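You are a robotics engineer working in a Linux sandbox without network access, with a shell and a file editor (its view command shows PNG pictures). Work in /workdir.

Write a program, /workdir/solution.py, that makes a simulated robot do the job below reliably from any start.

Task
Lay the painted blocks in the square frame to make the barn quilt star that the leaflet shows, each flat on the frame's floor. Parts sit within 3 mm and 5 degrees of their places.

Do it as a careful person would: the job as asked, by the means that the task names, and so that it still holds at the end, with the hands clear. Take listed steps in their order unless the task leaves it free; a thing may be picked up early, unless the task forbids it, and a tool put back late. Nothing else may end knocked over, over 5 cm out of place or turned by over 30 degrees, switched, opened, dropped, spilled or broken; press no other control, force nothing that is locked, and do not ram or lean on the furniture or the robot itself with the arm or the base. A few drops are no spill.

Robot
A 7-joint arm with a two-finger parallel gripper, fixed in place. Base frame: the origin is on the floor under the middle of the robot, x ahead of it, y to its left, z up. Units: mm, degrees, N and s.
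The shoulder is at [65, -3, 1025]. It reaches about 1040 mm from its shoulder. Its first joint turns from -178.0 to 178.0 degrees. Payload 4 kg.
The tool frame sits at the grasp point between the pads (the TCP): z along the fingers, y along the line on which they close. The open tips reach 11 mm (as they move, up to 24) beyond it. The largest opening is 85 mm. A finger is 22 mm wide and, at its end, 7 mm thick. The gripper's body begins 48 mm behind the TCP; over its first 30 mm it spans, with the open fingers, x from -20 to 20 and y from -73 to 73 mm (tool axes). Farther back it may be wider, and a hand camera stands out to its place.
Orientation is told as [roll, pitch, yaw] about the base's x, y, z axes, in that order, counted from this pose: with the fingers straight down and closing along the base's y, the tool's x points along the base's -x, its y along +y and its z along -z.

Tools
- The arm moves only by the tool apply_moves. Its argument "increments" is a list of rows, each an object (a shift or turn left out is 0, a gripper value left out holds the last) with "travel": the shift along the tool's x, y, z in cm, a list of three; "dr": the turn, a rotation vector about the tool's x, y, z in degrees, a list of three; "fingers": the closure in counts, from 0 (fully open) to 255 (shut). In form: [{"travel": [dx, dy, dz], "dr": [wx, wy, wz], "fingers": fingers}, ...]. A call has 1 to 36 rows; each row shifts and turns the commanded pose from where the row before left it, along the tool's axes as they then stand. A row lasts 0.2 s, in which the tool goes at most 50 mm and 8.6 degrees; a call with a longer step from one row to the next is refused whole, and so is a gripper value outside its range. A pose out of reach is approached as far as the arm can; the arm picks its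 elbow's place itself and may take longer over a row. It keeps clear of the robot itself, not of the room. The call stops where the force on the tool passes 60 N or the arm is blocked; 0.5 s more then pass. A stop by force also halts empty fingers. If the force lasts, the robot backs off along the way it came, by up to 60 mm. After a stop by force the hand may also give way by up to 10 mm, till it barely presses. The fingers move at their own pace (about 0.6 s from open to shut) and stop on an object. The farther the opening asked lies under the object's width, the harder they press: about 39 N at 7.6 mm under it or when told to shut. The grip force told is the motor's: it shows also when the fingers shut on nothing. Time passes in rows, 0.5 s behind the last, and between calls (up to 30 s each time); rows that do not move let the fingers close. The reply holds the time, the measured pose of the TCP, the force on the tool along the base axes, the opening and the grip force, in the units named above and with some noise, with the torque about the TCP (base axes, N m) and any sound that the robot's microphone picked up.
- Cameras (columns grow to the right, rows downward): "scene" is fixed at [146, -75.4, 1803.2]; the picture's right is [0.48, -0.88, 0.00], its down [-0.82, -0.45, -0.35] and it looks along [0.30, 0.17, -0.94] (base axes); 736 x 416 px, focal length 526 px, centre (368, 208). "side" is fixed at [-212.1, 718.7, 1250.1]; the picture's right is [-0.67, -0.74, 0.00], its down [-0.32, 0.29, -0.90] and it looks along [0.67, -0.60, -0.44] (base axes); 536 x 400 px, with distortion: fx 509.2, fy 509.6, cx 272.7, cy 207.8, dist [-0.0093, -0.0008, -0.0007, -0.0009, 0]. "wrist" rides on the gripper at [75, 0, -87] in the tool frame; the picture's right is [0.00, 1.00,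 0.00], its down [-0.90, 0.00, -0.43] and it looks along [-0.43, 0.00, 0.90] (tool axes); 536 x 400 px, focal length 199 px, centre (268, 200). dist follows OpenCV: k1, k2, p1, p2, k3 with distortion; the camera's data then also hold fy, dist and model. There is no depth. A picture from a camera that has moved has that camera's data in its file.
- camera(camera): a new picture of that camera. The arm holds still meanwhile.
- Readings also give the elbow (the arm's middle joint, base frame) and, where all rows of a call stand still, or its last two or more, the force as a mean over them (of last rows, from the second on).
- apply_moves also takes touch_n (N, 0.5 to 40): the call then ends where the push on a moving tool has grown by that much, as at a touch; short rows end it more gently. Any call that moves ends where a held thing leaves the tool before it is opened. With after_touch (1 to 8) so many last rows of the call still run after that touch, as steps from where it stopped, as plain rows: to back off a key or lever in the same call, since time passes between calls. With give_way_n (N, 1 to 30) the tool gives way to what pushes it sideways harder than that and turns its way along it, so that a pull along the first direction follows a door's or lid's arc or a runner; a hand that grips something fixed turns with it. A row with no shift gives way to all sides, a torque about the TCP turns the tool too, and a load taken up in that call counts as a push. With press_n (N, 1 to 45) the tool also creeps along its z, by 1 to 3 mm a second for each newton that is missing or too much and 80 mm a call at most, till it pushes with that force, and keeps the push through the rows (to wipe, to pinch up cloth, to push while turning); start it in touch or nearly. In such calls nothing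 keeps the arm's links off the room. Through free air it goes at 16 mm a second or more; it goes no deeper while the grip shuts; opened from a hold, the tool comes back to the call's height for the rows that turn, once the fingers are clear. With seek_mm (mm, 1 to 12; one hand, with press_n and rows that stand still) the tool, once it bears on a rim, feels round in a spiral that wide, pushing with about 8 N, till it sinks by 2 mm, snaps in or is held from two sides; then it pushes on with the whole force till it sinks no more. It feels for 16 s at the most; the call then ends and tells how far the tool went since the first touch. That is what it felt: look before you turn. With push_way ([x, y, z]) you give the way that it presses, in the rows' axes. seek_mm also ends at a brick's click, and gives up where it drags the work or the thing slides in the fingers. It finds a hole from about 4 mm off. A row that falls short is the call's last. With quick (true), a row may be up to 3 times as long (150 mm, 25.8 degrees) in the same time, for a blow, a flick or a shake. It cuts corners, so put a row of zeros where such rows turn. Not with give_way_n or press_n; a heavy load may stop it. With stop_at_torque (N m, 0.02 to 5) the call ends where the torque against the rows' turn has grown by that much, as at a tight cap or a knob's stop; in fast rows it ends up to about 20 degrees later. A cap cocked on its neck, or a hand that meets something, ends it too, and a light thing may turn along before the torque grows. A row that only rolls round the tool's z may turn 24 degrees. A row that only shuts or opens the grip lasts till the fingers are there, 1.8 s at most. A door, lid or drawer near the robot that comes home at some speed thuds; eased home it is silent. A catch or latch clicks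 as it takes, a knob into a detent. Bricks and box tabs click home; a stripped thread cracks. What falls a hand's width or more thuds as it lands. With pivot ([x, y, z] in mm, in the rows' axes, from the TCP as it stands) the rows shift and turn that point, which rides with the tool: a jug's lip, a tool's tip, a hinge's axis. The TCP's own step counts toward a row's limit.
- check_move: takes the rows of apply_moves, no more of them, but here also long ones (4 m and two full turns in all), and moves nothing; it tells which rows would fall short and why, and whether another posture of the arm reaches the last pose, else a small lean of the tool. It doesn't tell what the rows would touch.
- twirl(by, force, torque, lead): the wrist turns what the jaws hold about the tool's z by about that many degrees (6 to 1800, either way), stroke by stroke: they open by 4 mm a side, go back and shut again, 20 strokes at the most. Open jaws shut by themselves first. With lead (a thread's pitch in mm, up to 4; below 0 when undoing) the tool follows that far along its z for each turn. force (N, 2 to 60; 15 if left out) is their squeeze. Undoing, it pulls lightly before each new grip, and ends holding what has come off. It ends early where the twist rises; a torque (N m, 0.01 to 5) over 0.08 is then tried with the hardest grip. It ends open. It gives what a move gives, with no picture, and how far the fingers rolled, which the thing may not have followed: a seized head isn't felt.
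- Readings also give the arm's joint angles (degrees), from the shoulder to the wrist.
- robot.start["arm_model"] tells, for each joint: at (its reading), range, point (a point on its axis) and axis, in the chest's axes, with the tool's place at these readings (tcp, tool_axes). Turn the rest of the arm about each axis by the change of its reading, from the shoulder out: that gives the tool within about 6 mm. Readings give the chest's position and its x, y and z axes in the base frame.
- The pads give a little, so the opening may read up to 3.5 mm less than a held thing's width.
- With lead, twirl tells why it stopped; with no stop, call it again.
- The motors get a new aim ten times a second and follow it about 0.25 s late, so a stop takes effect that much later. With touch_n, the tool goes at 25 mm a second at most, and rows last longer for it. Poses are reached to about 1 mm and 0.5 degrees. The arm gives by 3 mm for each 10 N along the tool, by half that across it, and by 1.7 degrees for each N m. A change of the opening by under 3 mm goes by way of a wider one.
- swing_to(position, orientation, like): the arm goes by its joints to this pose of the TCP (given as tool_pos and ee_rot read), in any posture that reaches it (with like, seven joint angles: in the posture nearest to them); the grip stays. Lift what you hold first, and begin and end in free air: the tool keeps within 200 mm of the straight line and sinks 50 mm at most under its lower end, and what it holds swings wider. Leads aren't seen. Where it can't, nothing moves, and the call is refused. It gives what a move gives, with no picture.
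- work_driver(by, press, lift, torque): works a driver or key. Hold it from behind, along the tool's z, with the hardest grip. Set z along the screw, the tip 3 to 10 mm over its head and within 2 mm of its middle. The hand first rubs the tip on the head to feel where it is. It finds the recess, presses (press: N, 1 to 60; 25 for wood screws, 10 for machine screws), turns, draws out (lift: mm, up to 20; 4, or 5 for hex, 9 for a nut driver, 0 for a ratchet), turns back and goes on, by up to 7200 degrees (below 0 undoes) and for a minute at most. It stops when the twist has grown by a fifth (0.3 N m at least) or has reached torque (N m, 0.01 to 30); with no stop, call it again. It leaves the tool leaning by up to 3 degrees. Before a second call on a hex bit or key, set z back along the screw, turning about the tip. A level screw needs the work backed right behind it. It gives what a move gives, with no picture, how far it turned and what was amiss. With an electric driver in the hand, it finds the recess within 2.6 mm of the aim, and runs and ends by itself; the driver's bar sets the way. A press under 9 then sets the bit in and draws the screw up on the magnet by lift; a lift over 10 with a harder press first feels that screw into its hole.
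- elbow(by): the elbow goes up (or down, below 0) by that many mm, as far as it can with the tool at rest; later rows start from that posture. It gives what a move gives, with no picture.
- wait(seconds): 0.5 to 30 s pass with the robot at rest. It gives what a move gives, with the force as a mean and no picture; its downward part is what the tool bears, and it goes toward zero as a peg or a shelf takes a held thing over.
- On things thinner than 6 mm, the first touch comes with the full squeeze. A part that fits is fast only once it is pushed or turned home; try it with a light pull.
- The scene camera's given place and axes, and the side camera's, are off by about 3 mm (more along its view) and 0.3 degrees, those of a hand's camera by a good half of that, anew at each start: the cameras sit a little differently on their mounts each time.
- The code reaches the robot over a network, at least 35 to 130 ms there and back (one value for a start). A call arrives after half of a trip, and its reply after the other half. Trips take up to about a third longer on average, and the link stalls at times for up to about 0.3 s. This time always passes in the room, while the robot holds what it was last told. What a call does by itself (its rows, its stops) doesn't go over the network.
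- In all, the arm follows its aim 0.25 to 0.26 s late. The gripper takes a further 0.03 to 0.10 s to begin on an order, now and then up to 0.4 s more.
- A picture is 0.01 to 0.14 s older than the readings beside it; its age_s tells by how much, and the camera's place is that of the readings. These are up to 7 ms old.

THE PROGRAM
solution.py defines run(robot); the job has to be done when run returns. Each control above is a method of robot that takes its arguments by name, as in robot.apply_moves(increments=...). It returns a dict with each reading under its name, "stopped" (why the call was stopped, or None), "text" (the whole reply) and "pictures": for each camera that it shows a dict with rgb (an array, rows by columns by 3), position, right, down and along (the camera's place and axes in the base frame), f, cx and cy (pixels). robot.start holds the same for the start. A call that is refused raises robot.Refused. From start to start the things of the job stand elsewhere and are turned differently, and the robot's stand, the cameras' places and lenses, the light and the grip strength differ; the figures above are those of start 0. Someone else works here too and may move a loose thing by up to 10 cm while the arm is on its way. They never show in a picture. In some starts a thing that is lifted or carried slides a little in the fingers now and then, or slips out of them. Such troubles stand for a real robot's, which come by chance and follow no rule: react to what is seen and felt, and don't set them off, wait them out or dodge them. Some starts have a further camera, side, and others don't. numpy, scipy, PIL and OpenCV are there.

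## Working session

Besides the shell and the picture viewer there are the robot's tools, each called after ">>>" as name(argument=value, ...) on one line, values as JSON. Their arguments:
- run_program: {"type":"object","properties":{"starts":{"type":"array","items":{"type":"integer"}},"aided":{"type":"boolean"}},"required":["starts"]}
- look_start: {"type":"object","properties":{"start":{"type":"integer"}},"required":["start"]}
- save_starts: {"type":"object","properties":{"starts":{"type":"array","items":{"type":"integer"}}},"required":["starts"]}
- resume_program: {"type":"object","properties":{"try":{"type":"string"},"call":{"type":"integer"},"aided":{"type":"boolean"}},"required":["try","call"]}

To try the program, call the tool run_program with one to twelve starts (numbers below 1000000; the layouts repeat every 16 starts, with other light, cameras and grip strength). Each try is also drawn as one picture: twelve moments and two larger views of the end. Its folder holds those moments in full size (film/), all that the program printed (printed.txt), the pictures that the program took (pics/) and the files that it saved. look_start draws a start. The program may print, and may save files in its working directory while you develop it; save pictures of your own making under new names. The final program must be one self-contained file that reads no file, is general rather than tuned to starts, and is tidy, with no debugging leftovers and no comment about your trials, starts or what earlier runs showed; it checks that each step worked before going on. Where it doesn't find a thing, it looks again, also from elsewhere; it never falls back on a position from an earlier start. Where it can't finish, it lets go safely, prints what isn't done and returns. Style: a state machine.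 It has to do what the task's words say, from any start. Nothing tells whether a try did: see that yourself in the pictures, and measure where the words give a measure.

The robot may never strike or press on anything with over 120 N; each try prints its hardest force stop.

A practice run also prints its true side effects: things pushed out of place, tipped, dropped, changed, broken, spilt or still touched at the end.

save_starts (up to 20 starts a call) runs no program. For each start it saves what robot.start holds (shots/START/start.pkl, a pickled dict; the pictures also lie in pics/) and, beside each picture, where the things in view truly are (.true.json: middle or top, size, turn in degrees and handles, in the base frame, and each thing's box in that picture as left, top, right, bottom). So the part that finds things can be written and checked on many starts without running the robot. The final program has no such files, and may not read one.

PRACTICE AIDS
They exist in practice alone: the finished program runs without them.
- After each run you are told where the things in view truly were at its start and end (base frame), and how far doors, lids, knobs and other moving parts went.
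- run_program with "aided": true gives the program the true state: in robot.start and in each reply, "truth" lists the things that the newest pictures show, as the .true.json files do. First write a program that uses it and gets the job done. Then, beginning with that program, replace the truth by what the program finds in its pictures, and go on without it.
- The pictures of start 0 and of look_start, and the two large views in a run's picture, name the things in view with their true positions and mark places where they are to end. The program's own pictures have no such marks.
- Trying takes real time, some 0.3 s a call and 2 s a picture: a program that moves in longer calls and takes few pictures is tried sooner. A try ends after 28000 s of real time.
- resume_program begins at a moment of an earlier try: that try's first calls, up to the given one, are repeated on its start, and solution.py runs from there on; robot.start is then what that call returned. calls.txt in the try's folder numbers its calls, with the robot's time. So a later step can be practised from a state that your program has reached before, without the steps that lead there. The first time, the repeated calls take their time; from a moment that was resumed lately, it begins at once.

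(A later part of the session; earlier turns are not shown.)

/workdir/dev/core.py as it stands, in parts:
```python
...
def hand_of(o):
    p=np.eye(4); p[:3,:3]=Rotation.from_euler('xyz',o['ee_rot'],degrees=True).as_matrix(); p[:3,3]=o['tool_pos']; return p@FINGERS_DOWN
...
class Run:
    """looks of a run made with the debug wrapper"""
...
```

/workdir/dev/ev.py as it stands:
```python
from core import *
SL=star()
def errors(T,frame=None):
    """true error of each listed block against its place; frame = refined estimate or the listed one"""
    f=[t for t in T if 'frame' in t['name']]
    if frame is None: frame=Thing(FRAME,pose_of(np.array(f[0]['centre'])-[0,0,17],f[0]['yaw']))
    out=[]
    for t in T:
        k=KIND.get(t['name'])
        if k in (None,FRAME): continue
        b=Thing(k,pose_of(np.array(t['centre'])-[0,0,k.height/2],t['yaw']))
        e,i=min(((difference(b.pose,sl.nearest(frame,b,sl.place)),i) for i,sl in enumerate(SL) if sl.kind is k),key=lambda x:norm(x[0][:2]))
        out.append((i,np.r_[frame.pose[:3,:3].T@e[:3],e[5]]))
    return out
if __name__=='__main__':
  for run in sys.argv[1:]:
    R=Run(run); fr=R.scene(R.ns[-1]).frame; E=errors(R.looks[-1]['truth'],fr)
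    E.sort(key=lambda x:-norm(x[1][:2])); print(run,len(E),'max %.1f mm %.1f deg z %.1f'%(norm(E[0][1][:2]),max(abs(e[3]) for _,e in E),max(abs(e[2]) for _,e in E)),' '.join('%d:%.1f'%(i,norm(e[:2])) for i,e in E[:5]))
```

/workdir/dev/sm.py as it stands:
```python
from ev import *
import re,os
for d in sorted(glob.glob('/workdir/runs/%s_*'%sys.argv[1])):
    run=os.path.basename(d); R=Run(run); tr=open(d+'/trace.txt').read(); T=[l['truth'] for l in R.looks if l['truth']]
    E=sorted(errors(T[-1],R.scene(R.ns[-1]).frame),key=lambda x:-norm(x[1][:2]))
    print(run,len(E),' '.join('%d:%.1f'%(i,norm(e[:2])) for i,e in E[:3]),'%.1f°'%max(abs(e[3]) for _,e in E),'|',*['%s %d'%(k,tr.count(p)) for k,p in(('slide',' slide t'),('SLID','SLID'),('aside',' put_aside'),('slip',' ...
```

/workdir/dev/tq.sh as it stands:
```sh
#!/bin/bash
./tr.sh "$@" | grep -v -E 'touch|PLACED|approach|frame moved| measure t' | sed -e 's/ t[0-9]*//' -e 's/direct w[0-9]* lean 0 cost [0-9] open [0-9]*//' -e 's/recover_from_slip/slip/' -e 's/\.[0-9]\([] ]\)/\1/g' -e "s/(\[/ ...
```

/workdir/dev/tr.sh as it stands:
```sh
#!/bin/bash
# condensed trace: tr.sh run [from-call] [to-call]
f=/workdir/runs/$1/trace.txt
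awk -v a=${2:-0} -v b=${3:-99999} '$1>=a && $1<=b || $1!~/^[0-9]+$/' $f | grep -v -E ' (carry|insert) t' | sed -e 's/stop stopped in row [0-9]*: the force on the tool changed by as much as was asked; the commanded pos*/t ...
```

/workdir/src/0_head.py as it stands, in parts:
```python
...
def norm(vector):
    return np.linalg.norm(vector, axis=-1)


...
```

```bash
cd /workdir/dev; python sm.py 017; ./tq.sh 017_start2 | cut -c1-700 | head -70
```

```text
017_start2 15 13:1.5 14:1.4 11:1.3 0.1° | slide 2 SLID 9 aside 36 slip 3 ins 23 exam 38 meas 5 stop 4 lost 99 new 105 | 3486
017_start5 15 15:2.0 9:1.8 12:1.4 0.9° | slide 1 aside 1 ins 19 meas 3 | 773
017_start9 15 14:361.6 15:1.9 12:1.5 90.7° | SLID 3 aside 13 slip 2 ins 21 exam 11 stop 5 lost 21 new 24 | 1879
0 begin | 2 find_frame | 4 find_leaflet | 6 feel_floor | 12 calibrate | 24 mount [76 -0 -86] frame [478 50 740 -0] | 24 survey | 32 grasp slot 0  | 
47 release blue [543 117 779 0 0] | 53 grasp slot 1  | 
65 SLID [1 0 0 -0 0 0] | 65 put_aside blue [410 118 814 -0 0] | 69 release blue [359 540 784 60 0] | 75 grasp slot 1  | 
90 release blue [409 116 778 -90 0] | 96 grasp slot 2  | 
112 release blue [410 -17 778 0 0] | 118 grasp slot 3  | 
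136 release blue [545 -17 778 0 0] | 142 grasp slot 4  | 
151 stop stopped in row 4:he held thing left the tool; the commanded pose is now the measured one [490.2, -141.5, 818] [0.3, 0.5,  | 151 slip | 154 new crea [425 -170 740] False | 154 look_around crea [490 -141 740 -67 0] | 160 examine crea [440 -161 762 0 0] | 162 lost crea [440 -161 762] | 162 new crea [450 -166 740] False | 166 lost crea [450 -166 740] | 166 new crea [425 -163 740] False | 168 found [438 -165 761 89] Trueruth [439, -165, 762], 90) | 170 grasp slot 4  | 
204 release crea [544 50 788 89 0] | 210 grasp slot 5  | 
226 release crea [479 117 789 -179 0] | 232 grasp slot 6  | 
243 SLID [2 -0 0 -0 0 -0] | 243 put_aside crea [409 47 809 -89 0] | 247 release crea [378 320 784 44 0] | 253 grasp slot 6  | 
268 release crea [409 48 787 -90 0] | 274 grasp slot 7 ASIDE w18 lean 90 cost 54 open 30 | 
283 SLID [-1 -0 1 0 0 0] | 284 put_aside crea [447 -161 761 -86 89] | 286 SLID [1 -0 0 0 0 -0] | 288 release crea [461 -181 841 0 34] | 294 examine crea [460 -180 740 0 0] | 302 found [466 -182 749 0] Trueruth [466, -182, 749], 0) | 304 grasp slot 7  | 
318 release crea [477 -18 788 -0 0] | 330 measured 8 worst 2:[-0 -0 -0] 1:[-0 0 -0] 3:[-0 -0 -0] | 332 grasp slot 8  | 
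348 release cent [477 49 788 90 0] | 354 grasp slot 9  | 
368 release red [535 82 787 44 0] | 374 grasp slot 10  | 
387 release red [511 106 788 -135 0] | 393 grasp slot 11  | 
408 release red [444 106 788 135 0] | 414 grasp slot 12 direct w58 lean 7 cost 7 open 70 | 
422 stop stopped in row 10:he held thing left the tool; the commanded pose is now the measured on [406, 69, 851] [0, 0.7, -0] | 422 slip | 425 new red [319 -0 740] False | 425 look_around red [421 84 767 -45 0] | 433 lost red [319 -0 740] | 433 new red [320 -11 740] False | 435 lost red [320 -11 740] | 435 new red [330 -2 740] False | 439 examine red [321 -5 741 0 0] | 447 found [320 -9 754 89] Trueruth [320, -10, 755], 90) | 449 grasp slot 12  | 
462 lost red [305 -8 754] | 462 new red [328 -0 740] False | 465 release red [420 83 788 -44 0] | 471 grasp slot 13  | 
488 release red [421 15 790 -134 0] | 494 grasp slot 14  | 
510 release red [444 -6 786 44 0] | 516 lost red [328 -0 740] | 516 new red [320 -10 740] False | 520 lost red [320 -10 740] | 520 new red [322 1 740] False | 522 measured 15 worst 9:[-1 1 0] 6:[-1 1 0] 14:[-1 0 0] | 524 grasp slot 15  | 
560 put_aside red [510 -7 788 -45 0] | 564 release red [520 -141 786 -74 0] | 570 grasp slot 15  | 
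584 release red [510 -8 788 -44 0] | 588 examine red [322 1 740 105 0] | 590 lost red [322 1 740] | 590 new red [320 -11 740] False | 592 lost red [320 -11 740] | 592 new red [319 -15 740] False | 594 lost red [319 -15 740] | 594 new red [320 -0 740] False | 596 found [320 -9 754 89] Trueruth [320, -10, 755], 90) | 604 measured 16 worst 7:[-0 -1 0] 9:[-1 1 0] 6:[-1 1 0] | 606 grasp slot 16 ASIDE w30 lean 90 cost 65 open 42 | 
614 put_aside red [334 -9 754 -96 90] | 618 release red [439 -138 832 -148 34] | 624 lost red [438 -139 740] | 624 new red [421 -97 740] False | 624 examine red [438 -139 740 -149 0] | 626 lost red [421 -97 740] | 626 new red [409 -99 740] False | 630 lost red [409 -99 740] | 630 new red [425 -99 740] False | 632 lost red [425 -99 740] | 632 new red [413 -101 740] False | 632 found [414 -101 754 90] Trueruth [415, -101, 755], 90) | 632 slide red [441 105 767 134 0] | 
642 grasp slot 16 ASIDE w30 lean 90 cost 101 open 35 | 
650 put_aside red [411 -86 754 10 89] | 654 release red [440 -140 800 -14 90] | 658 lost red [440 -140 740] | 658 new red [444 -156 740] False | 658 examine red [440 -140 740 -15 0] | 660 lost red [444 -156 740] | 660 new red [433 -154 740] False | 664 lost red [433 -154 740] | 664 new red [443 -157 740] False | 666 found [437 -155 754 89] Trueruth [437, -155, 755], 90) | 668 grasp slot 16 ASIDE w30 lean 90 cost 70 open 42 | 
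675 put_aside red [439 -139 754 -15 90] | 679 release red [440 -180 832 30 34] | 685 lost red [439 -180 740] | 685 new red [477 -214 740] False | 685 examine red [439 -180 740 30 0] | 693 found [472 -216 754 89] Trueruth [472, -216, 755], 90) | 695 grasp slot 16 ASIDE w30 lean 90 cost 70 open 42 | 
705 put_aside red [474 -230 754 -173 90] | 707 SLID [-1 0 0 0 1 0] | 709 release red [479 -238 806 178 34] | 715 lost red [480 -239 740] | 715 new red [475 -206 740] False | 715 examine red [480 -239 740 179 0] | 717 lost red [475 -206 740] | 717 new red [467 -200 740] False | 721 lost red [467 -200 740] | 721 new red [478 -205 740] False | 723 found [469 -201 754 89] Trueruth [469, -201, 755], 90) | 725 grasp slot 16 ASIDE w30 lean 90 cost 70 open 42 | 
734 put_aside red [461 -213 754 156 89] | 738 release red [460 -218 804 103 34] | 744 lost red [460 -219 740] | 744 new red [509 -211 740] False | 744 examine red [460 -219 740 104 0] | 752 lost red [509 -211 740] | 752 new red [500 -199 740] False | 752 found [506 -208 754 90] Trueruth [506, -209, 755], 90) | 754 grasp slot 16 ASIDE w30 lean 90 cost 65 open 42 | 
764 put_aside red [494 -218 754 124 90] | 768 release red [499 -219 805 179 34] | 774 lost red [499 -220 740] | 774 new red [502 -175 740] False | 774 examine red [499 -220 740 -179 0] | 775 EXC Blocked('out of reach') | 775 back_off | 778 survey | 794 search_frame | 802 lost red [502 -175 740] | 802 new red [488 -170 740] False | 802 examine red [487 -155 741 0 0] | 806 lost red [487 -155 741] | 806 new red [496 -176 740] False | 810 lost red [496 -176 740] | 810 new red [486 -171 740] False | 810 found [495 -175 754 90] Trueruth [495, -175, 755], 90) | 812 grasp slot 16 ASIDE w30 lean 90 cost 72 open 42 | 
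821 put_aside red [489 -189 754 158 89] | 823 SLID [-1 0 1 0 1 1] | 825 release red [477 -179 830 -167 34] | 831 lost red [479 -179 740] | 831 new red [473 -134 740] False | 831 examine red [479 -179 740 -165 0] | 833 lost red [473 -134 740] | 833 new red [459 -133 740] False | 837 lost red [459 -133 740] | 837 new red [474 -134 740] False | 839 found [464 -135 754 89] Trueruth [465, -136, 755], 90) | 841 grasp slot 16 ASIDE w30 lean 90 cost 72 open 42 | 
848 put_aside red [463 -150 754 -177 90] | 852 release red [461 -160 832 134 34] | 858 lost red [460 -159 740] | 858 new red [496 -131 740] False | 858 examine red [460 -159 740 135 0] | 860 new red [482 -124 740] False | 862 lost red [482 -124 740] | 864 lost red [496 -131 740] | 864 new red [497 -131 740] False | 866 found [494 -130 755 89] Trueruth [494, -130, 755], 90) | 868 grasp slot 16 ASIDE w30 lean 90 cost 70 open 42 | 
876 put_aside red [488 -144 754 155 89] | 880 release red [480 -139 831 -165 34] | 886 lost red [480 -140 740] | 886 new red [464 -103 740] False | 886 examine red [480 -140 740 -165 0] | 887 EXC Blocked('out of reach') | 887 back_off | 891 survey | 903 new red [624 -509 740] False | 907 new red [439 -95 740] False | 907 search_frame | 908 EXC Blocked('out of reach') | 908 back_off | 912 survey | 914 lost red [624 -509 740] | 914 lost red [439 -95 740] | 928 search_frame | 929 EXC Blocked('out of reach') | 929 back_off | 932 survey | 948 new red [442 -90 740] False | 948 search_frame | 952 lost red [442 -90 740] | 956 examine red [458 -100 741 0 0] | 958 lost red [458 -100 741] | 958 new red
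974 put_aside red [453 -112 754 165 89] | 978 release red [459 -139 832 118 34] | 984 lost red [459 -139 740] | 984 new red [496 -133 740] False | 984 examine red [459 -139 740 119 0] | 986 lost red [496 -133 740] | 986 new red [483 -121 740] False | 990 lost red [483 -121 740] | 990 new red [497 -129 740] False | 992 found [492 -129 754 89] Trueruth [492, -129, 755], 90) | 1000 measured 16 worst 7:[-0 -2 0] 9:[-1 1 0] 6:[-1 1 0] | 1002 grasp slot 16 ASIDE w30 lean 90 cost 72 open 42 | 
1012 put_aside red [481 -139 754 138 89] | 1016 release red [480 -139 831 119 34] | 1022 lost red [480 -140 740] | 1022 new red [528 -127 740] False | 1022 examine red [480 -140 740 120 0] | 1030 found [526 -124 754 89] Trueruth [526, -125, 755], 90) | 1032 grasp slot 16 ASIDE w30 lean 90 cost 72 open 35 | 
1040 put_aside red [516 -135 754 139 90] | 1044 release red [498 -140 832 179 34] | 1050 lost red [499 -140 740] | 1050 new red [493 -113 740] False | 1050 examine red [499 -140 740 -179 0] | 1052 lost red [493 -113 740] | 1052 new red [486 -107 740] False | 1056 lost red [486 -107 740] | 1056 new red [496 -111 740] False | 1058 found [487 -107 754 89] Trueruth [487, -108, 755], 90) | 1060 grasp slot 16 ASIDE w30 lean 90 cost 70 open 42 | 
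1069 put_aside red [479 -120 754 157 90] | 1073 release red [479 -140 832 119 34] | 1079 lost red [480 -140 740] | 1079 new red [522 -125 740] False | 1079 examine red [480 -140 740 119 0] | 1081 lost red [522 -125 740] | 1081 new red [511 -116 740] False | 1085 lost red [511 -116 740] | 1085 new red [524 -122 740] False | 1087 lost red [524 -122 740] | 1087 new red [516 -120 740] False | 1087 found [518 -122 754 89] Trueruth [519, -122, 755], 90) | 1089 grasp slot 16 ASIDE w30 lean 90 cost 79 open 42 | 
1097 put_aside red [507 -132 754 140 89] | 1101 release red [499 -139 832 119 34] | 1107 lost red [500 -140 740] | 1107 new red [543 -131 740] False | 1107 examine red [500 -140 740 119 0] | 1109 new red [529 -120 740] False | 1113 lost red [529 -120 740] | 1115 found [541 -127 754 89] Trueruth [541, -128, 755], 90) | 1117 grasp slot 16 ASIDE w30 lean 90 cost 79 open 42 | 
1125 put_aside red [533 -140 754 148 89] | 1127 SLID [-1 -0 1 0 1 0] | 1129 release red [517 -158 832 178 34] | 1135 lost red [518 -158 740] | 1135 new red [517 -125 740] False | 1135 examine red [518 -158 740 179 0] | 1137 lost red [517 -125 740] | 1137 new red [510 -119 740] False | 1141 lost red [510 -119 740] | 1141 new red [521 -124 740] False | 1143 new red [496 -119 740] False | 1143 found [512 -120 754 89] Trueruth [512, -120, 755], 90) | 1143 slide crea [476 -19 767 -0 0] | 
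1153 grasp slot 16 ASIDE w30 lean 90 cost 72 open 42 | 
1160 put_aside red [507 -134 754 159 90] | 1164 release red [500 -138 832 -165 34] | 1170 lost red [500 -140 740] | 1170 new red [489 -107 740] False | 1170 examine red [500 -140 740 -165 0] | 1172 lost red [489 -107 740] | 1172 new red [474 -104 740] False | 1176 lost red [474 -104 740] | 1176 new red [487 -108 740] False | 1178 found [476 -105 754 89] Trueruth [477, -105, 755], 90) | 1180 grasp slot 16 ASIDE w30 lean 90 cost 72 open 42 | 
1188 put_aside red [472 -119 754 171 90] | 1192 release red [480 -139 831 118 34] | 1198 lost red [480 -139 740] | 1198 new red [525 -125 740] False | 1198 examine red [480 -139 740 120 0] | 1200 lost red [525 -125 740] | 1200 new red [510 -117 740] False | 1204 lost red [510 -117 740] | 1204 new red [523 -124 740] False | 1206 found [520 -123 755 89] Trueruth [520, -123, 755], 90) | 1208 grasp slot 16 ASIDE w30 lean 90 cost 70 open 42 | 
1216 put_aside red [509 -134 755 143 89] | 1220 release red [499 -139 832 119 34] | 1226 lost red [499 -140 740] | 1226 new red [539 -120 740] False | 1226 examine red [499 -140 740 119 0] | 1228 lost red [539 -120 740] | 1228 new red [529 -110 740] False | 1230 lost red [529 -110 740] | 1230 new red [538 -119 740] False | 1232 lost red [538 -119 740] | 1232 new red [542 -119 740] False | 1234 found [537 -117 755 89] Trueruth [537, -118, 755], 90) | 1236 grasp slot 16 ASIDE w30 lean 90 cost 70 open 42 | 
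1244 put_aside red [528 -129 754 139 89] | 1248 release red [521 -139 831 -179 34] | 1254 lost red [520 -139 740] | 1254 new red [519 -101 740] False | 1254 examine red [520 -139 740 -179 0] | 1256 lost red [519 -101 740] | 1256 new red [513 -95 740] False | 1260 lost red [513 -95 740] | 1260 new red [525 -102 740] False | 1262 lost red [525 -102 740] | 1262 new red [509 -95 740] False | 1262 found [516 -96 754 89] Trueruth [516, -96, 755], 90) | 1264 grasp slot 16 ASIDE w30 lean 90 cost 72 open 35 | 
1271 put_aside red [519 -81 754 -22 89] | 1275 release red [519 -180 831 31 34] | 1281 lost red [520 -179 740] | 1281 new red [557 -220 740] False | 1281 examine red [520 -179 740 30 0] | 1289 found [555 -224 754 89] Trueruth [555, -225, 755], 90) | 1291 grasp slot 16 ASIDE w30 lean 90 cost 65 open 42 | 
1299 put_aside red [552 -209 754 13 89] | 1303 release red [560 -200 832 -30 34] | 1309 lost red [560 -200 740] | 1309 new red [548 -248 740] False | 1309 examine red [560 -200 740 -29 0] | 1311 lost red [548 -248 740] | 1311 new red [536 -246 740] False | 1313 lost red [536 -246 740] | 1313 new red [547 -249 740] False | 1317 lost red [547 -249 740] | 1317 new red [533 -245 740] False | 1317 found [539 -246 754 90] Trueruth [540, -247, 755], 90) | 1319 grasp slot 16 ASIDE w30 lean 90 cost 70 open 42 | 
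1326 put_aside red [542 -231 754 -7 90] | 1330 release red [538 -240 804 -44 34] | 1336 lost red [540 -241 740] | 1336 new red [510 -275 740] False | 1336 examine red [540 -241 740 -45 0] | 1338 lost red [510 -275 740] | 1338 new red [501 -269 740] False | 1342 lost red [501 -269 740] | 1342 new red [514 -276 740] False | 1344 new red [495 -258 740] False | 1344 found [504 -271 754 89] Trueruth [504, -271, 755], 90) | 1346 grasp slot 16 ASIDE w30 lean 90 cost 72 open 42 | 
1354 put_aside red [511 -257 754 -27 90] | 1356 SLID [-1 -0 1 -0 0 -0] | 1358 release red [518 -260 803 -44 34] | 1364 lost red [519 -260 740] | 1364 new red [500 -300 740] False | 1364 examine red [519 -260 740 -44 0] | 1366 lost red [500 -300 740] | 1366 new red [490 -292 740] False | 1368 lost red [490 -292 740] | 1368 new red [500 -298 740] False | 1372 found [496 -295 754 89] Trueruth [496, -296, 755], 90) | 1374 grasp slot 16 ASIDE w30 lean 90 cost 70 open 42 | 
1382 put_aside red [506 -284 754 -37 90] | 1386 release red [500 -279 804 -60 34] | 1392 lost red [500 -280 740] | 1392 new red [456 -311 740] False | 1392 examine red [500 -280 740 -60 0] | 1394 lost red [456 -311 740] | 1394 new red [445 -302 740] False | 1396 lost red [445 -302 740] | 1396 new red [456 -309 740] False | 1400 found [449 -304 755 89] Trueruth [450, -305, 755], 90) | 1402 grasp slot 16 ASIDE w30 lean 90 cost 72 open 42 | 
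1409 put_aside red [459 -292 754 -36 90] | 1411 SLID [-1 0 1 -0 1 -0] | 1413 release red [458 -300 804 -58 34] | 1419 lost red [459 -300 740] | 1419 new red [423 -319 740] False | 1419 examine red [459 -300 740 -59 0] | 1421 lost red [423 -319 740] | 1421 new red [414 -316 740] False | 1423 lost red [414 -316 740] | 1423 new red [422 -324 740] False | 1427 lost red [422 -324 740] | 1427 new red [412 -315 740] False | 1427 found [416 -318 754 89] Trueruth [417, -319, 755], 90) | 1429 grasp slot 16 ASIDE w30 lean 90 cost 70 open 42 | 
1438 put_aside red [425 -305 754 -40 89] | 1442 release red [420 -300 804 15 34] | 1448 lost red [420 -299 740] | 1448 new red [441 -349 740] False | 1448 examine red [420 -299 740 14 0] | 1456 new red [421 -345 740] False | 1456 found [432 -347 754 89] Trueruth [433, -347, 755], 90) | 1458 grasp slot 16 ASIDE w30 lean 90 cost 61 open 42 | 
1467 put_aside red [437 -332 754 -11 90] | 1471 release red [439 -339 805 -105 34] | 1477 lost red [439 -340 740] | 1477 new red [406 -327 740] False | 1477 examine red [439 -340 740 -105 0] | 1485 lost red [406 -327 740] | 1485 new red [395 -314 740] False | 1485 found [399 -321 754 89] Trueruth [400, -322, 755], 90) | 1487 grasp slot 16 ASIDE w30 lean 90 cost 72 open 42 | 
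1497 put_aside red [412 -315 754 -70 90] | 1501 release red [420 -320 804 -14 34] | 1507 lost red [419 -320 740] | 1507 new red [403 -373 740] False | 1507 examine red [419 -320 740 -15 0] | 1515 found [399 -373 754 89] Trueruth [399, -373, 755], 90) | 1517 grasp slot 16 ASIDE w30 lean 90 cost 70 open 42 | 
1525 put_aside red [394 -387 754 156 89] | 1529 release red [400 -379 803 -179 34] | 1535 lost red [400 -379 740] | 1535 new red [396 -349 740] False | 1535 examine red [400 -379 740 179 0] | 1537 lost red [396 -349 740] | 1537 new red [389 -341 740] False | 1541 lost red [389 -341 740] | 1541 new red [399 -349 740] False | 1543 found [391 -343 754 90] Trueruth [392, -343, 755], 90) | 1545 grasp slot 16 ASIDE w30 lean 90 cost 70 open 42 | 
1553 put_aside red [399 -329 754 -30 90] | 1557 release red [398 -320 804 -74 34] | 1563 lost red [399 -319 740] | 1563 new red [359 -335 740] False | 1563 examine red [399 -319 740 -75 0] | 1565 lost red [359 -335 740] | 1565 new red [353 -325 740] False | 1569 lost red [353 -325 740] | 1569 new red [360 -336 740] False | 1571 found [356 -329 754 89] Trueruth [356, -330, 755], 90) | 1573 grasp slot 16 ASIDE w30 lean 90 cost 70 open 42 | 
1580 put_aside red [370 -321 754 -64 89] | 1584 release red [379 -321 805 15 34] | 1590 lost red [380 -320 740] | 1590 new red [404 -360 740] False | 1590 examine red [380 -320 740 15 0] | 1598 found [399 -360 755 89] Trueruth [400, -361, 755], 90) | 1600 grasp slot 16 ASIDE w30 lean 90 cost 61 open 42 | 
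1608 put_aside red [398 -375 754 167 89] | 1611 stop stopped in row 5:he held thing left the tool; the commanded pose is now the measured one [387.2, -386.5, 798] [-0.4, 0.3 | 1611 slip | 1614 new red [404 -367 740] False | 1614 look_around red [399 -379 740 -165 0] | 1620 examine red [404 -364 746 0 0] | 1628 lost red [404 -364 746] | 1628 new red [404 -365 740] False | 1628 found [404 -366 755 0] Trueruth [404, -366, 755], 0) | 1630 grasp slot 16  | 
1645 release red [535 16 788 134 0] | 1657 measured 17 worst 9:[-1 1 0] 6:[-1 0 0] 14:[-1 0 -0] | 1657 finish | 1658 end steps=384 searches ofh=5 reach a block=55 lay a block=29 blocks set asi=36 blocks that sl=3 examinations o=38 checks of t | 
```

```bash
cd /workdir/dev; cat > y3.py <<'E'
from core import *
R=Run(sys.argv[1])
for a in sys.argv[2:]:
  n=int(a); p=None
  for l in R.log:
    if n-2<=l['n']<=n+5 and l['tool_pos']:
        H=hand_of(l); p=H[:3,3] if p is None else p
        T=[t for t in l['truth'] or [] if 'frame' not in t['name'] and norm(np.array(t['centre'])[:2]-p[:2])<75]
        print(l['n'],l['call'][:5],H[:3,3].round(0),'z',H[:3,2].round(2),'op',l['opening'],l['contact_force'],[(t['centre'],t['tilt'],t['yaw']) for t in T])
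  print()
E
python y3.py 017_start2 1016 1330 288
```

```text
1015 apply [ 472. -150.  795.] z [ 0.49  0.72 -0.49] op 30.1 [-0.7, -0.2, -0.6] [([481.0, -133.0, 783.0], 35, 126.0)]
1016 apply [ 472. -150.  782.] z [ 0.49  0.72 -0.49] op 30.1 [-0.5, 0.0, -0.1] [([481.0, -133.0, 770.0], 35, 126.0)]
1017 apply [ 472. -150.  792.] z [ 0.49  0.72 -0.49] op 30.1 [0.3, 0.3, -0.5] [([481.0, -133.0, 781.0], 35, 126.0)]
1018 apply [ 472. -150.  792.] z [ 0.49  0.72 -0.49] op 84.6 [0.4, -0.2, 0.6] [([526.0, -125.0, 755.0], 90, 140.0)]
1019 apply [ 483. -134.  764.] z [ 0.  0. -1.] op 84.6 [0.7, -0.4, -0.4] [([526.0, -125.0, 755.0], 90, 140.0)]
1020 apply [ 484. -134.  780.] z [ 0.  0. -1.] op 84.6 [-0.4, 0.5, -0.8] [([526.0, -125.0, 755.0], 90, 140.0)]
1021 apply [ 483. -134.  814.] z [ 0.  0. -1.] op 84.6 [-0.2, -0.3, 0.1] [([526.0, -125.0, 755.0], 90, 140.0)]

1329 apply [ 540. -229.  798.] z [-0.32 -0.81 -0.49] op 30.0 [0.1, 0.1, -0.5] [([544.0, -249.0, 784.0], 146, 138.0)]
1330 apply [ 540. -228.  784.] z [-0.32 -0.81 -0.49] op 30.0 [-0.3, 0.0, 0.5] [([544.0, -248.0, 770.0], 146, 138.0)]
1331 apply [ 540. -227.  793.] z [-0.32 -0.81 -0.49] op 30.0 [0.1, 0.2, 0.0] [([544.0, -248.0, 779.0], 146, 138.0)]
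1332 apply [ 540. -227.  793.] z [-0.32 -0.81 -0.49] op 84.5 [-0.5, -0.2, 0.2] [([504.0, -271.0, 755.0], 90, 152.0)]
1333 apply [ 533. -247.  763.] z [-0. -0. -1.] op 84.5 [-1.0, -0.9, 0.5] [([504.0, -271.0, 755.0], 90, 152.0)]
1334 apply [ 533. -247.  779.] z [-0. -0. -1.] op 84.5 [-0.3, 0.0, 0.7] [([504.0, -271.0, 755.0], 90, 152.0)]
1335 apply [ 533. -246.  814.] z [-0. -0. -1.] op 84.5 [-0.6, -0.7, 0.0] [([504.0, -271.0, 755.0], 90, 152.0)]

287 apply [ 477. -165.  804.] z [-0.56 -0.64 -0.52] op 17.8 [-0.5, 0.0, 0.0] [([455.0, -182.0, 786.0], 35, -5.0)]
288 apply [ 478. -165.  792.] z [-0.56 -0.64 -0.52] op 17.8 [0.4, -0.3, 1.1] [([456.0, -182.0, 773.0], 35, -5.0)]
289 apply [ 478. -165.  793.] z [-0.56 -0.64 -0.52] op 17.8 [0.0, 0.8, 0.5] [([457.0, -183.0, 774.0], 35, -5.0)]
290 apply [ 478. -165.  793.] z [-0.56 -0.64 -0.52] op 85.2 [0.4, -0.7, -0.8] [([466.0, -182.0, 749.0], 0, -2.0)]
291 apply [ 465. -180.  768.] z [-0.01 -0.01 -1.  ] op 85.7 [-1.0, -0.4, 10.1] [([466.0, -183.0, 751.0], 5, -2.0)]
292 apply [ 466. -179.  778.] z [ 0. -0. -1.] op 85.1 [0.2, -0.1, 0.2] [([466.0, -182.0, 749.0], 0, -2.0)]
293 apply [ 466. -179.  812.] z [ 0. -0. -1.] op 85.1 [0.6, -0.7, -0.1] [([466.0, -182.0, 749.0], 0, -2.0)]
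```

```bash
cd /workdir/dev; grep -h -B1 "EXC" ../runs/017_start2/trace.txt ../runs/017_start9/trace.txt | cut -c1-330 | grep -v "^--" | head -12; ./tq.sh 017_start9 | sed -e 's/[0-9]* \(lost\|new\) [a-z]* *\[[-0-9 ]*\]\( False\| True\)\? | //g' | cut -c1-900 | tail -14
```

```text
775    REACH out of reach, approached as far as the arm can: row 6 (row 6: joint 7 at its end (1 is at the shoulder); short by 3.0 mm and 8.0 degrees) [12.8, 87.9, 109.3, 97.5, 94.9, -108.9, -175.2]
775    EXC Blocked('out of reach')
887    REACH out of reach, approached as far as the arm can: row 9 (row 9: joint 6, 7 at its end (1 is at the shoulder); short by 3.0 mm and 7.0 degrees) [21.7, 93.1, 118.0, 108.7, 96.4, -117.4, -175.5]
887    EXC Blocked('out of reach')
908    REACH out of reach, approached as far as the arm can: row 10 (row 10: joint 6, 7 at its end (1 is at the shoulder); short by 17.0 mm and 6.0 degrees) [44.5, 80.1, 123.7, 109.1, 112.5, -117.4, -175.2]
908    EXC Blocked('out of reach')
929    REACH out of reach, approached as far as the arm can: row 12 (row 12: joint 6, 7 at its end (1 is at the shoulder); short by 20.0 mm and 7.0 degrees) [46.1, 80.3, 123.6, 109.2, 112.0, -117.3, -175.3]
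929    EXC Blocked('out of reach')
548    REACH out of reach, approached as far as the arm can: row 3 (row 3: joint 7 at its end (1 is at the shoulder); short by 2.0 mm and 3.0 degrees) [-61.6, 92.5, -109.7, 94.0, -89.2, -109.9, 175.4]
548    EXC Blocked('out of reach')
573    REACH out of reach, approached as far as the arm can: row 12 (row 12: joint 6, 7 at its end (1 is at the shoulder); short by 3.0 mm and 7.0 degrees) [-16.5, 91.6, -117.3, 97.6, -91.9, -117.3, 175.4]
573    EXC Blocked('out of reach')
382 stop stopped in row 11:he held thing left the tool; the commanded pose is now the measured on [514.2, -44.5, 847] [0.7, 1.5, - | 382 slip | 385 look_around red [505 -26 740 26 0] | 399 examine red [535 -191 741 0 0] | 407 found [542 -195 755 89] Trueruth [543, -195, 755], 90) | 409 grasp slot 14 ASIDE w30 lean 90 cost 70 open 42 | 
419 put_aside red [547 -180 755 -17 89] | 423 release red [541 -180 805 -46 34] | 429 examine red [539 -180 740 -45 0] | 437 found [499 -208 755 89] Trueruth [499, -208, 755], 90) | 439 grasp slot 14 ASIDE w30 lean 23 cost 12 open 42 | 
448 put_aside red [658 544 740 -167 0] | 452 release red [539 380 786 -165 0] | 458 grasp slot 14  | 
467 SLID [-3 2 3 -0 -2 9] | 467 put_aside red [473 53 810 36 3] | 471 release red [482 -81 786 15 0] | 477 grasp slot 14  | 
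491 release red [467 55 788 45 0] | 497 grasp slot 15 ASIDE w30 lean 90 cost 70 open 42 | 
507 put_aside red [504 -193 755 -23 90] | 511 release red [500 -200 805 14 33] | 517 examine red [500 -199 740 14 0] | 525 found [508 -237 755 89] Trueruth [508, -237, 755], 90) | 527 grasp slot 15 ASIDE w30 lean 90 cost 61 open 42 | 
537 put_aside red [506 -222 754 12 89] | 541 release red [500 -219 805 -45 33] | 547 examine red [500 -219 740 -45 0] | 548 EXC Blocked('out of reach') | 548 back_off | 552 survey | 568 search_frame | 573 EXC Blocked('out of reach') | 573 back_off | 576 survey | 592 search_frame | 602 grasp slot 15 ASIDE w42 lean 23 cost 26 open 54 | 
610 put_aside red [691 428 740 -155 0] | 614 release red [560 360 786 -150 0] | 620 grasp slot 15  | 
651 put_aside red [535 56 788 -44 0] | 655 release red [539 -79 786 -59 0] | 661 grasp slot 15  | 
675 release red [535 56 788 -44 0] | 679 examine red [469 -229 740 -78 0] | 687 found [469 -240 755 89] Trueruth [469, -241, 755], 90) | 689 grasp slot 16 ASIDE w30 lean 90 cost 70 open 42 | 
697 put_aside red [480 -230 754 -46 90] | 698 EXC Refused('row 2 steps fartherhan a row can; nothing moved') | 698 back_off | 701 put_aside red [480 -230 754 -46 90] | 705 release red [479 -240 804 -46 34] | 711 examine red [480 -240 740 -44 0] | 719 found [450 -265 755 89] Trueruth [450, -266, 755], 90) | 723 grasp slot 16 ASIDE w30 lean 90 cost 70 open 42 | 
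731 put_aside red [454 -250 755 -20 90] | 735 release red [460 -259 804 15 34] | 741 examine red [460 -260 740 15 0] | 749 found [485 -297 755 89] Trueruth [485, -298, 755], 90) | 751 grasp slot 16 ASIDE w30 lean 90 cost 65 open 42 | 
759 put_aside red [490 -283 754 -16 89] | 761 SLID [-3 0 4 2 -2 0] | 763 release red [495 -282 802 -62 36] | 769 examine red [500 -280 740 -59 0] | 777 found [459 -284 755 89] Trueruth [460, -285, 755], 90) | 781 grasp slot 16 ASIDE w30 lean 90 cost 72 open 42 | 
788 put_aside red [469 -273 754 -42 90] | 792 release red [459 -280 805 -58 34] | 798 examine red [460 -279 740 -60 0] | 799 EXC Blocked('out of reach') | 799 back_off | 803 survey | 819 search_frame | 824 EXC Blocked('out of reach') | 824 back_off | 827 survey | 843 search_frame | 851 survey | 867 search_frame | 875 survey | 891 search_frame | 899 survey | 915 search_frame | 923 survey | 939 search_frame | 947 survey | 963 search_frame | 971 survey | 987 search_frame | 995 survey | 1011 search_frame | 1019 survey | 1019 give_up | 1020 end real 1879 | 
```

```bash
cd /workdir/dev; python - <<'E'
from core import *
R=Run('017_start2')
for l in R.log:
    if l['joint angles'] and l['call']!='camera' and (l['n'] in (604,607,611,615,617,619,621,625,631,643,651,657,669,676,682,696,706,712,726,735,741,755,765,771) or 775<=l['n']<=781 or 888<=l['n']<=892 or 909<=l['n']<=913): print(l['n'],l['call'][:5],np.round(l['joint angles']),np.round(l['tool_pos']),np.round(l['ee_rot']),(l['stopped'] or '')[:20])
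E
sed -n '776,779p' ../runs/017_start2/calls.txt | cut -c1-300
```

```text
607 apply [-88.  68. -59. 125.  25.  40.  98.] [316. -42. 786.] [ -0.  45. -98.] 
611 apply [-85.  69. -56. 126.  27.  35.  97.] [318. -28. 769.] [  0.  45. -97.] 
615 apply [-73.  60. -38.  91. -16.  70.  30.] [ 436. -150.  859.] [-57.  -8. 163.] 
617 apply [-72.  66. -35.  91. -14.  65.  33.] [ 435. -153.  797.] [-57.  -8. 162.] 
619 apply [-72.  67. -35.  91. -14.  65.  33.] [ 435. -151.  793.] [-57.  -8. 162.] 
621 apply [-22.  39.  -3. 115.   4.  26.  -7.] [ 439. -134.  762.] [ -0.  -0. 157.] 
625 apply [   1.   30.   34.  116.  -25.   42. -107.] [ 412. -153.  843.] [ 0.  0. 25.] 
631 apply [-46.  34. -41. 114.  32.  44. 101.] [ 427. -113.  843.] [ -0.  -0. -65.] 
643 apply [-21.  32.  -7. 121.   8.  28.  17.] [ 412. -100.  796.] [   0.    0. -171.] 
651 apply [-24.  31.  -2. 112.   1.  36.   7.] [ 436. -155.  823.] [ -0.   0. 165.] 
657 apply [-24.  31.  -2. 112.   1.  37.   6.] [ 437. -154.  827.] [ -0.   0. 165.] 
669 apply [-21.  57.  -1.  73.   3.  81.   3.] [ 467. -164.  789.] [  0. -30. 165.] 
676 apply [ 42.  52.  39. 121.  53.  38. -76.] [ 444. -168.  860.] [ 59.  16. 175.] 
682 apply [-39.  42. -19. 109.  24.  32. -11.] [ 446. -187.  764.] [ -0.   0. 165.] 
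696 apply [-70.  42. -33. 128.  38.  -4.  17.] [ 441. -218.  789.] [  -0.   30. -173.] 
706 apply [-86.  78. -59.  76.   3.  71.   1.] [ 471. -249.  832.] [-60. -17. 145.] 
712 apply [-46.  48. -27.  98.  30.  41. -39.] [ 480. -233.  763.] [  0.  -0. 138.] 
726 apply [-37.  66. -29.  57.  23.  93. -12.] [ 498. -214.  788.] [  0. -31. 156.] 
735 apply [-102.   77.  -63.  105.    3.   36.   29.] [ 455. -231.  831.] [-60.  16. 139.] 
741 apply [-37.  44. -14. 102.  16.  35. -16.] [ 472. -218.  764.] [ -0.   0. 150.] 
755 apply [ 35.  58.  50. 136.   1. -24. -67.] [ 487. -180.  785.] [ -0.  45. 125.] 
765 apply [ -65.   54.   -9.   97.  126.  -64. -134.] [ 491. -229.  832.] [-57.  -8. 132.] 
771 apply [  -5.   49.   34.   97.  143.  -45. -175.] [ 504. -216.  763.] [  0.   0. 128.] 
775 apply [  13.   88.  109.   98.   95. -109. -175.] [ 494. -219.  820.] [ 0. -0. 99.] 
776 apply [  10.   85.  117.   94.   97. -117. -175.] [ 496. -220.  880.] [ 0. -0. 99.] 
777 apply [  25.   41.  105.   83.  140. -105. -136.] [ 419. -181. 1109.] [  0.  -0. 153.] 
778 swing [-31.  12.  -5.  81.   1.  87.  -1.] [ 417. -181. 1110.] [  0.  -0. 153.] 
779 apply [-22.   9. -11.  87.   2.  66.  -2.] [ 521.  -97. 1111.] [  0.  18. 168.] 
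781 apply [ -2.  12. -23.  82.   5.  82.  -5.] [ 464.  116. 1109.] [  -0.    5. -164.] 
888 apply [  22.   85.  120.  105.  104. -117. -175.] [ 466. -141.  886.] [-0. -0. 97.] 
889 apply [  32.   41.  105.   83.  139. -106. -134.] [ 438. -132. 1110.] [ -0.   0. 161.] 
891 apply [  32.   41.  105.   83.  139. -106. -134.] [ 438. -132. 1110.] [ -0.   0. 161.] 
892 apply [  26.   40.  108.   89.  128.  -90. -134.] [ 467. -238. 1110.] [ -0.  18. 150.] 
909 apply [  44.   77.  125.  107.  115. -118. -175.] [450.  11. 945.] [ -0.  -0. 112.] 
910 apply [  54.   40.  104.   83.  140. -105. -136.] [ 460.   11. 1110.] [   0.    0. -178.] 
912 apply [  54.   40.  104.   83.  140. -105. -136.] [ 460.   11. 1110.] [   0.    0. -178.] 
913 apply [  36.   38.  106.   90.  131.  -87. -136.] [ 498. -170. 1111.] [ -0.  18. 159.] 
776 1310.6 s apply_moves
777 1313.7 s apply_moves
778 1326.3 s swing_to
779 1328.6 s apply_moves
```

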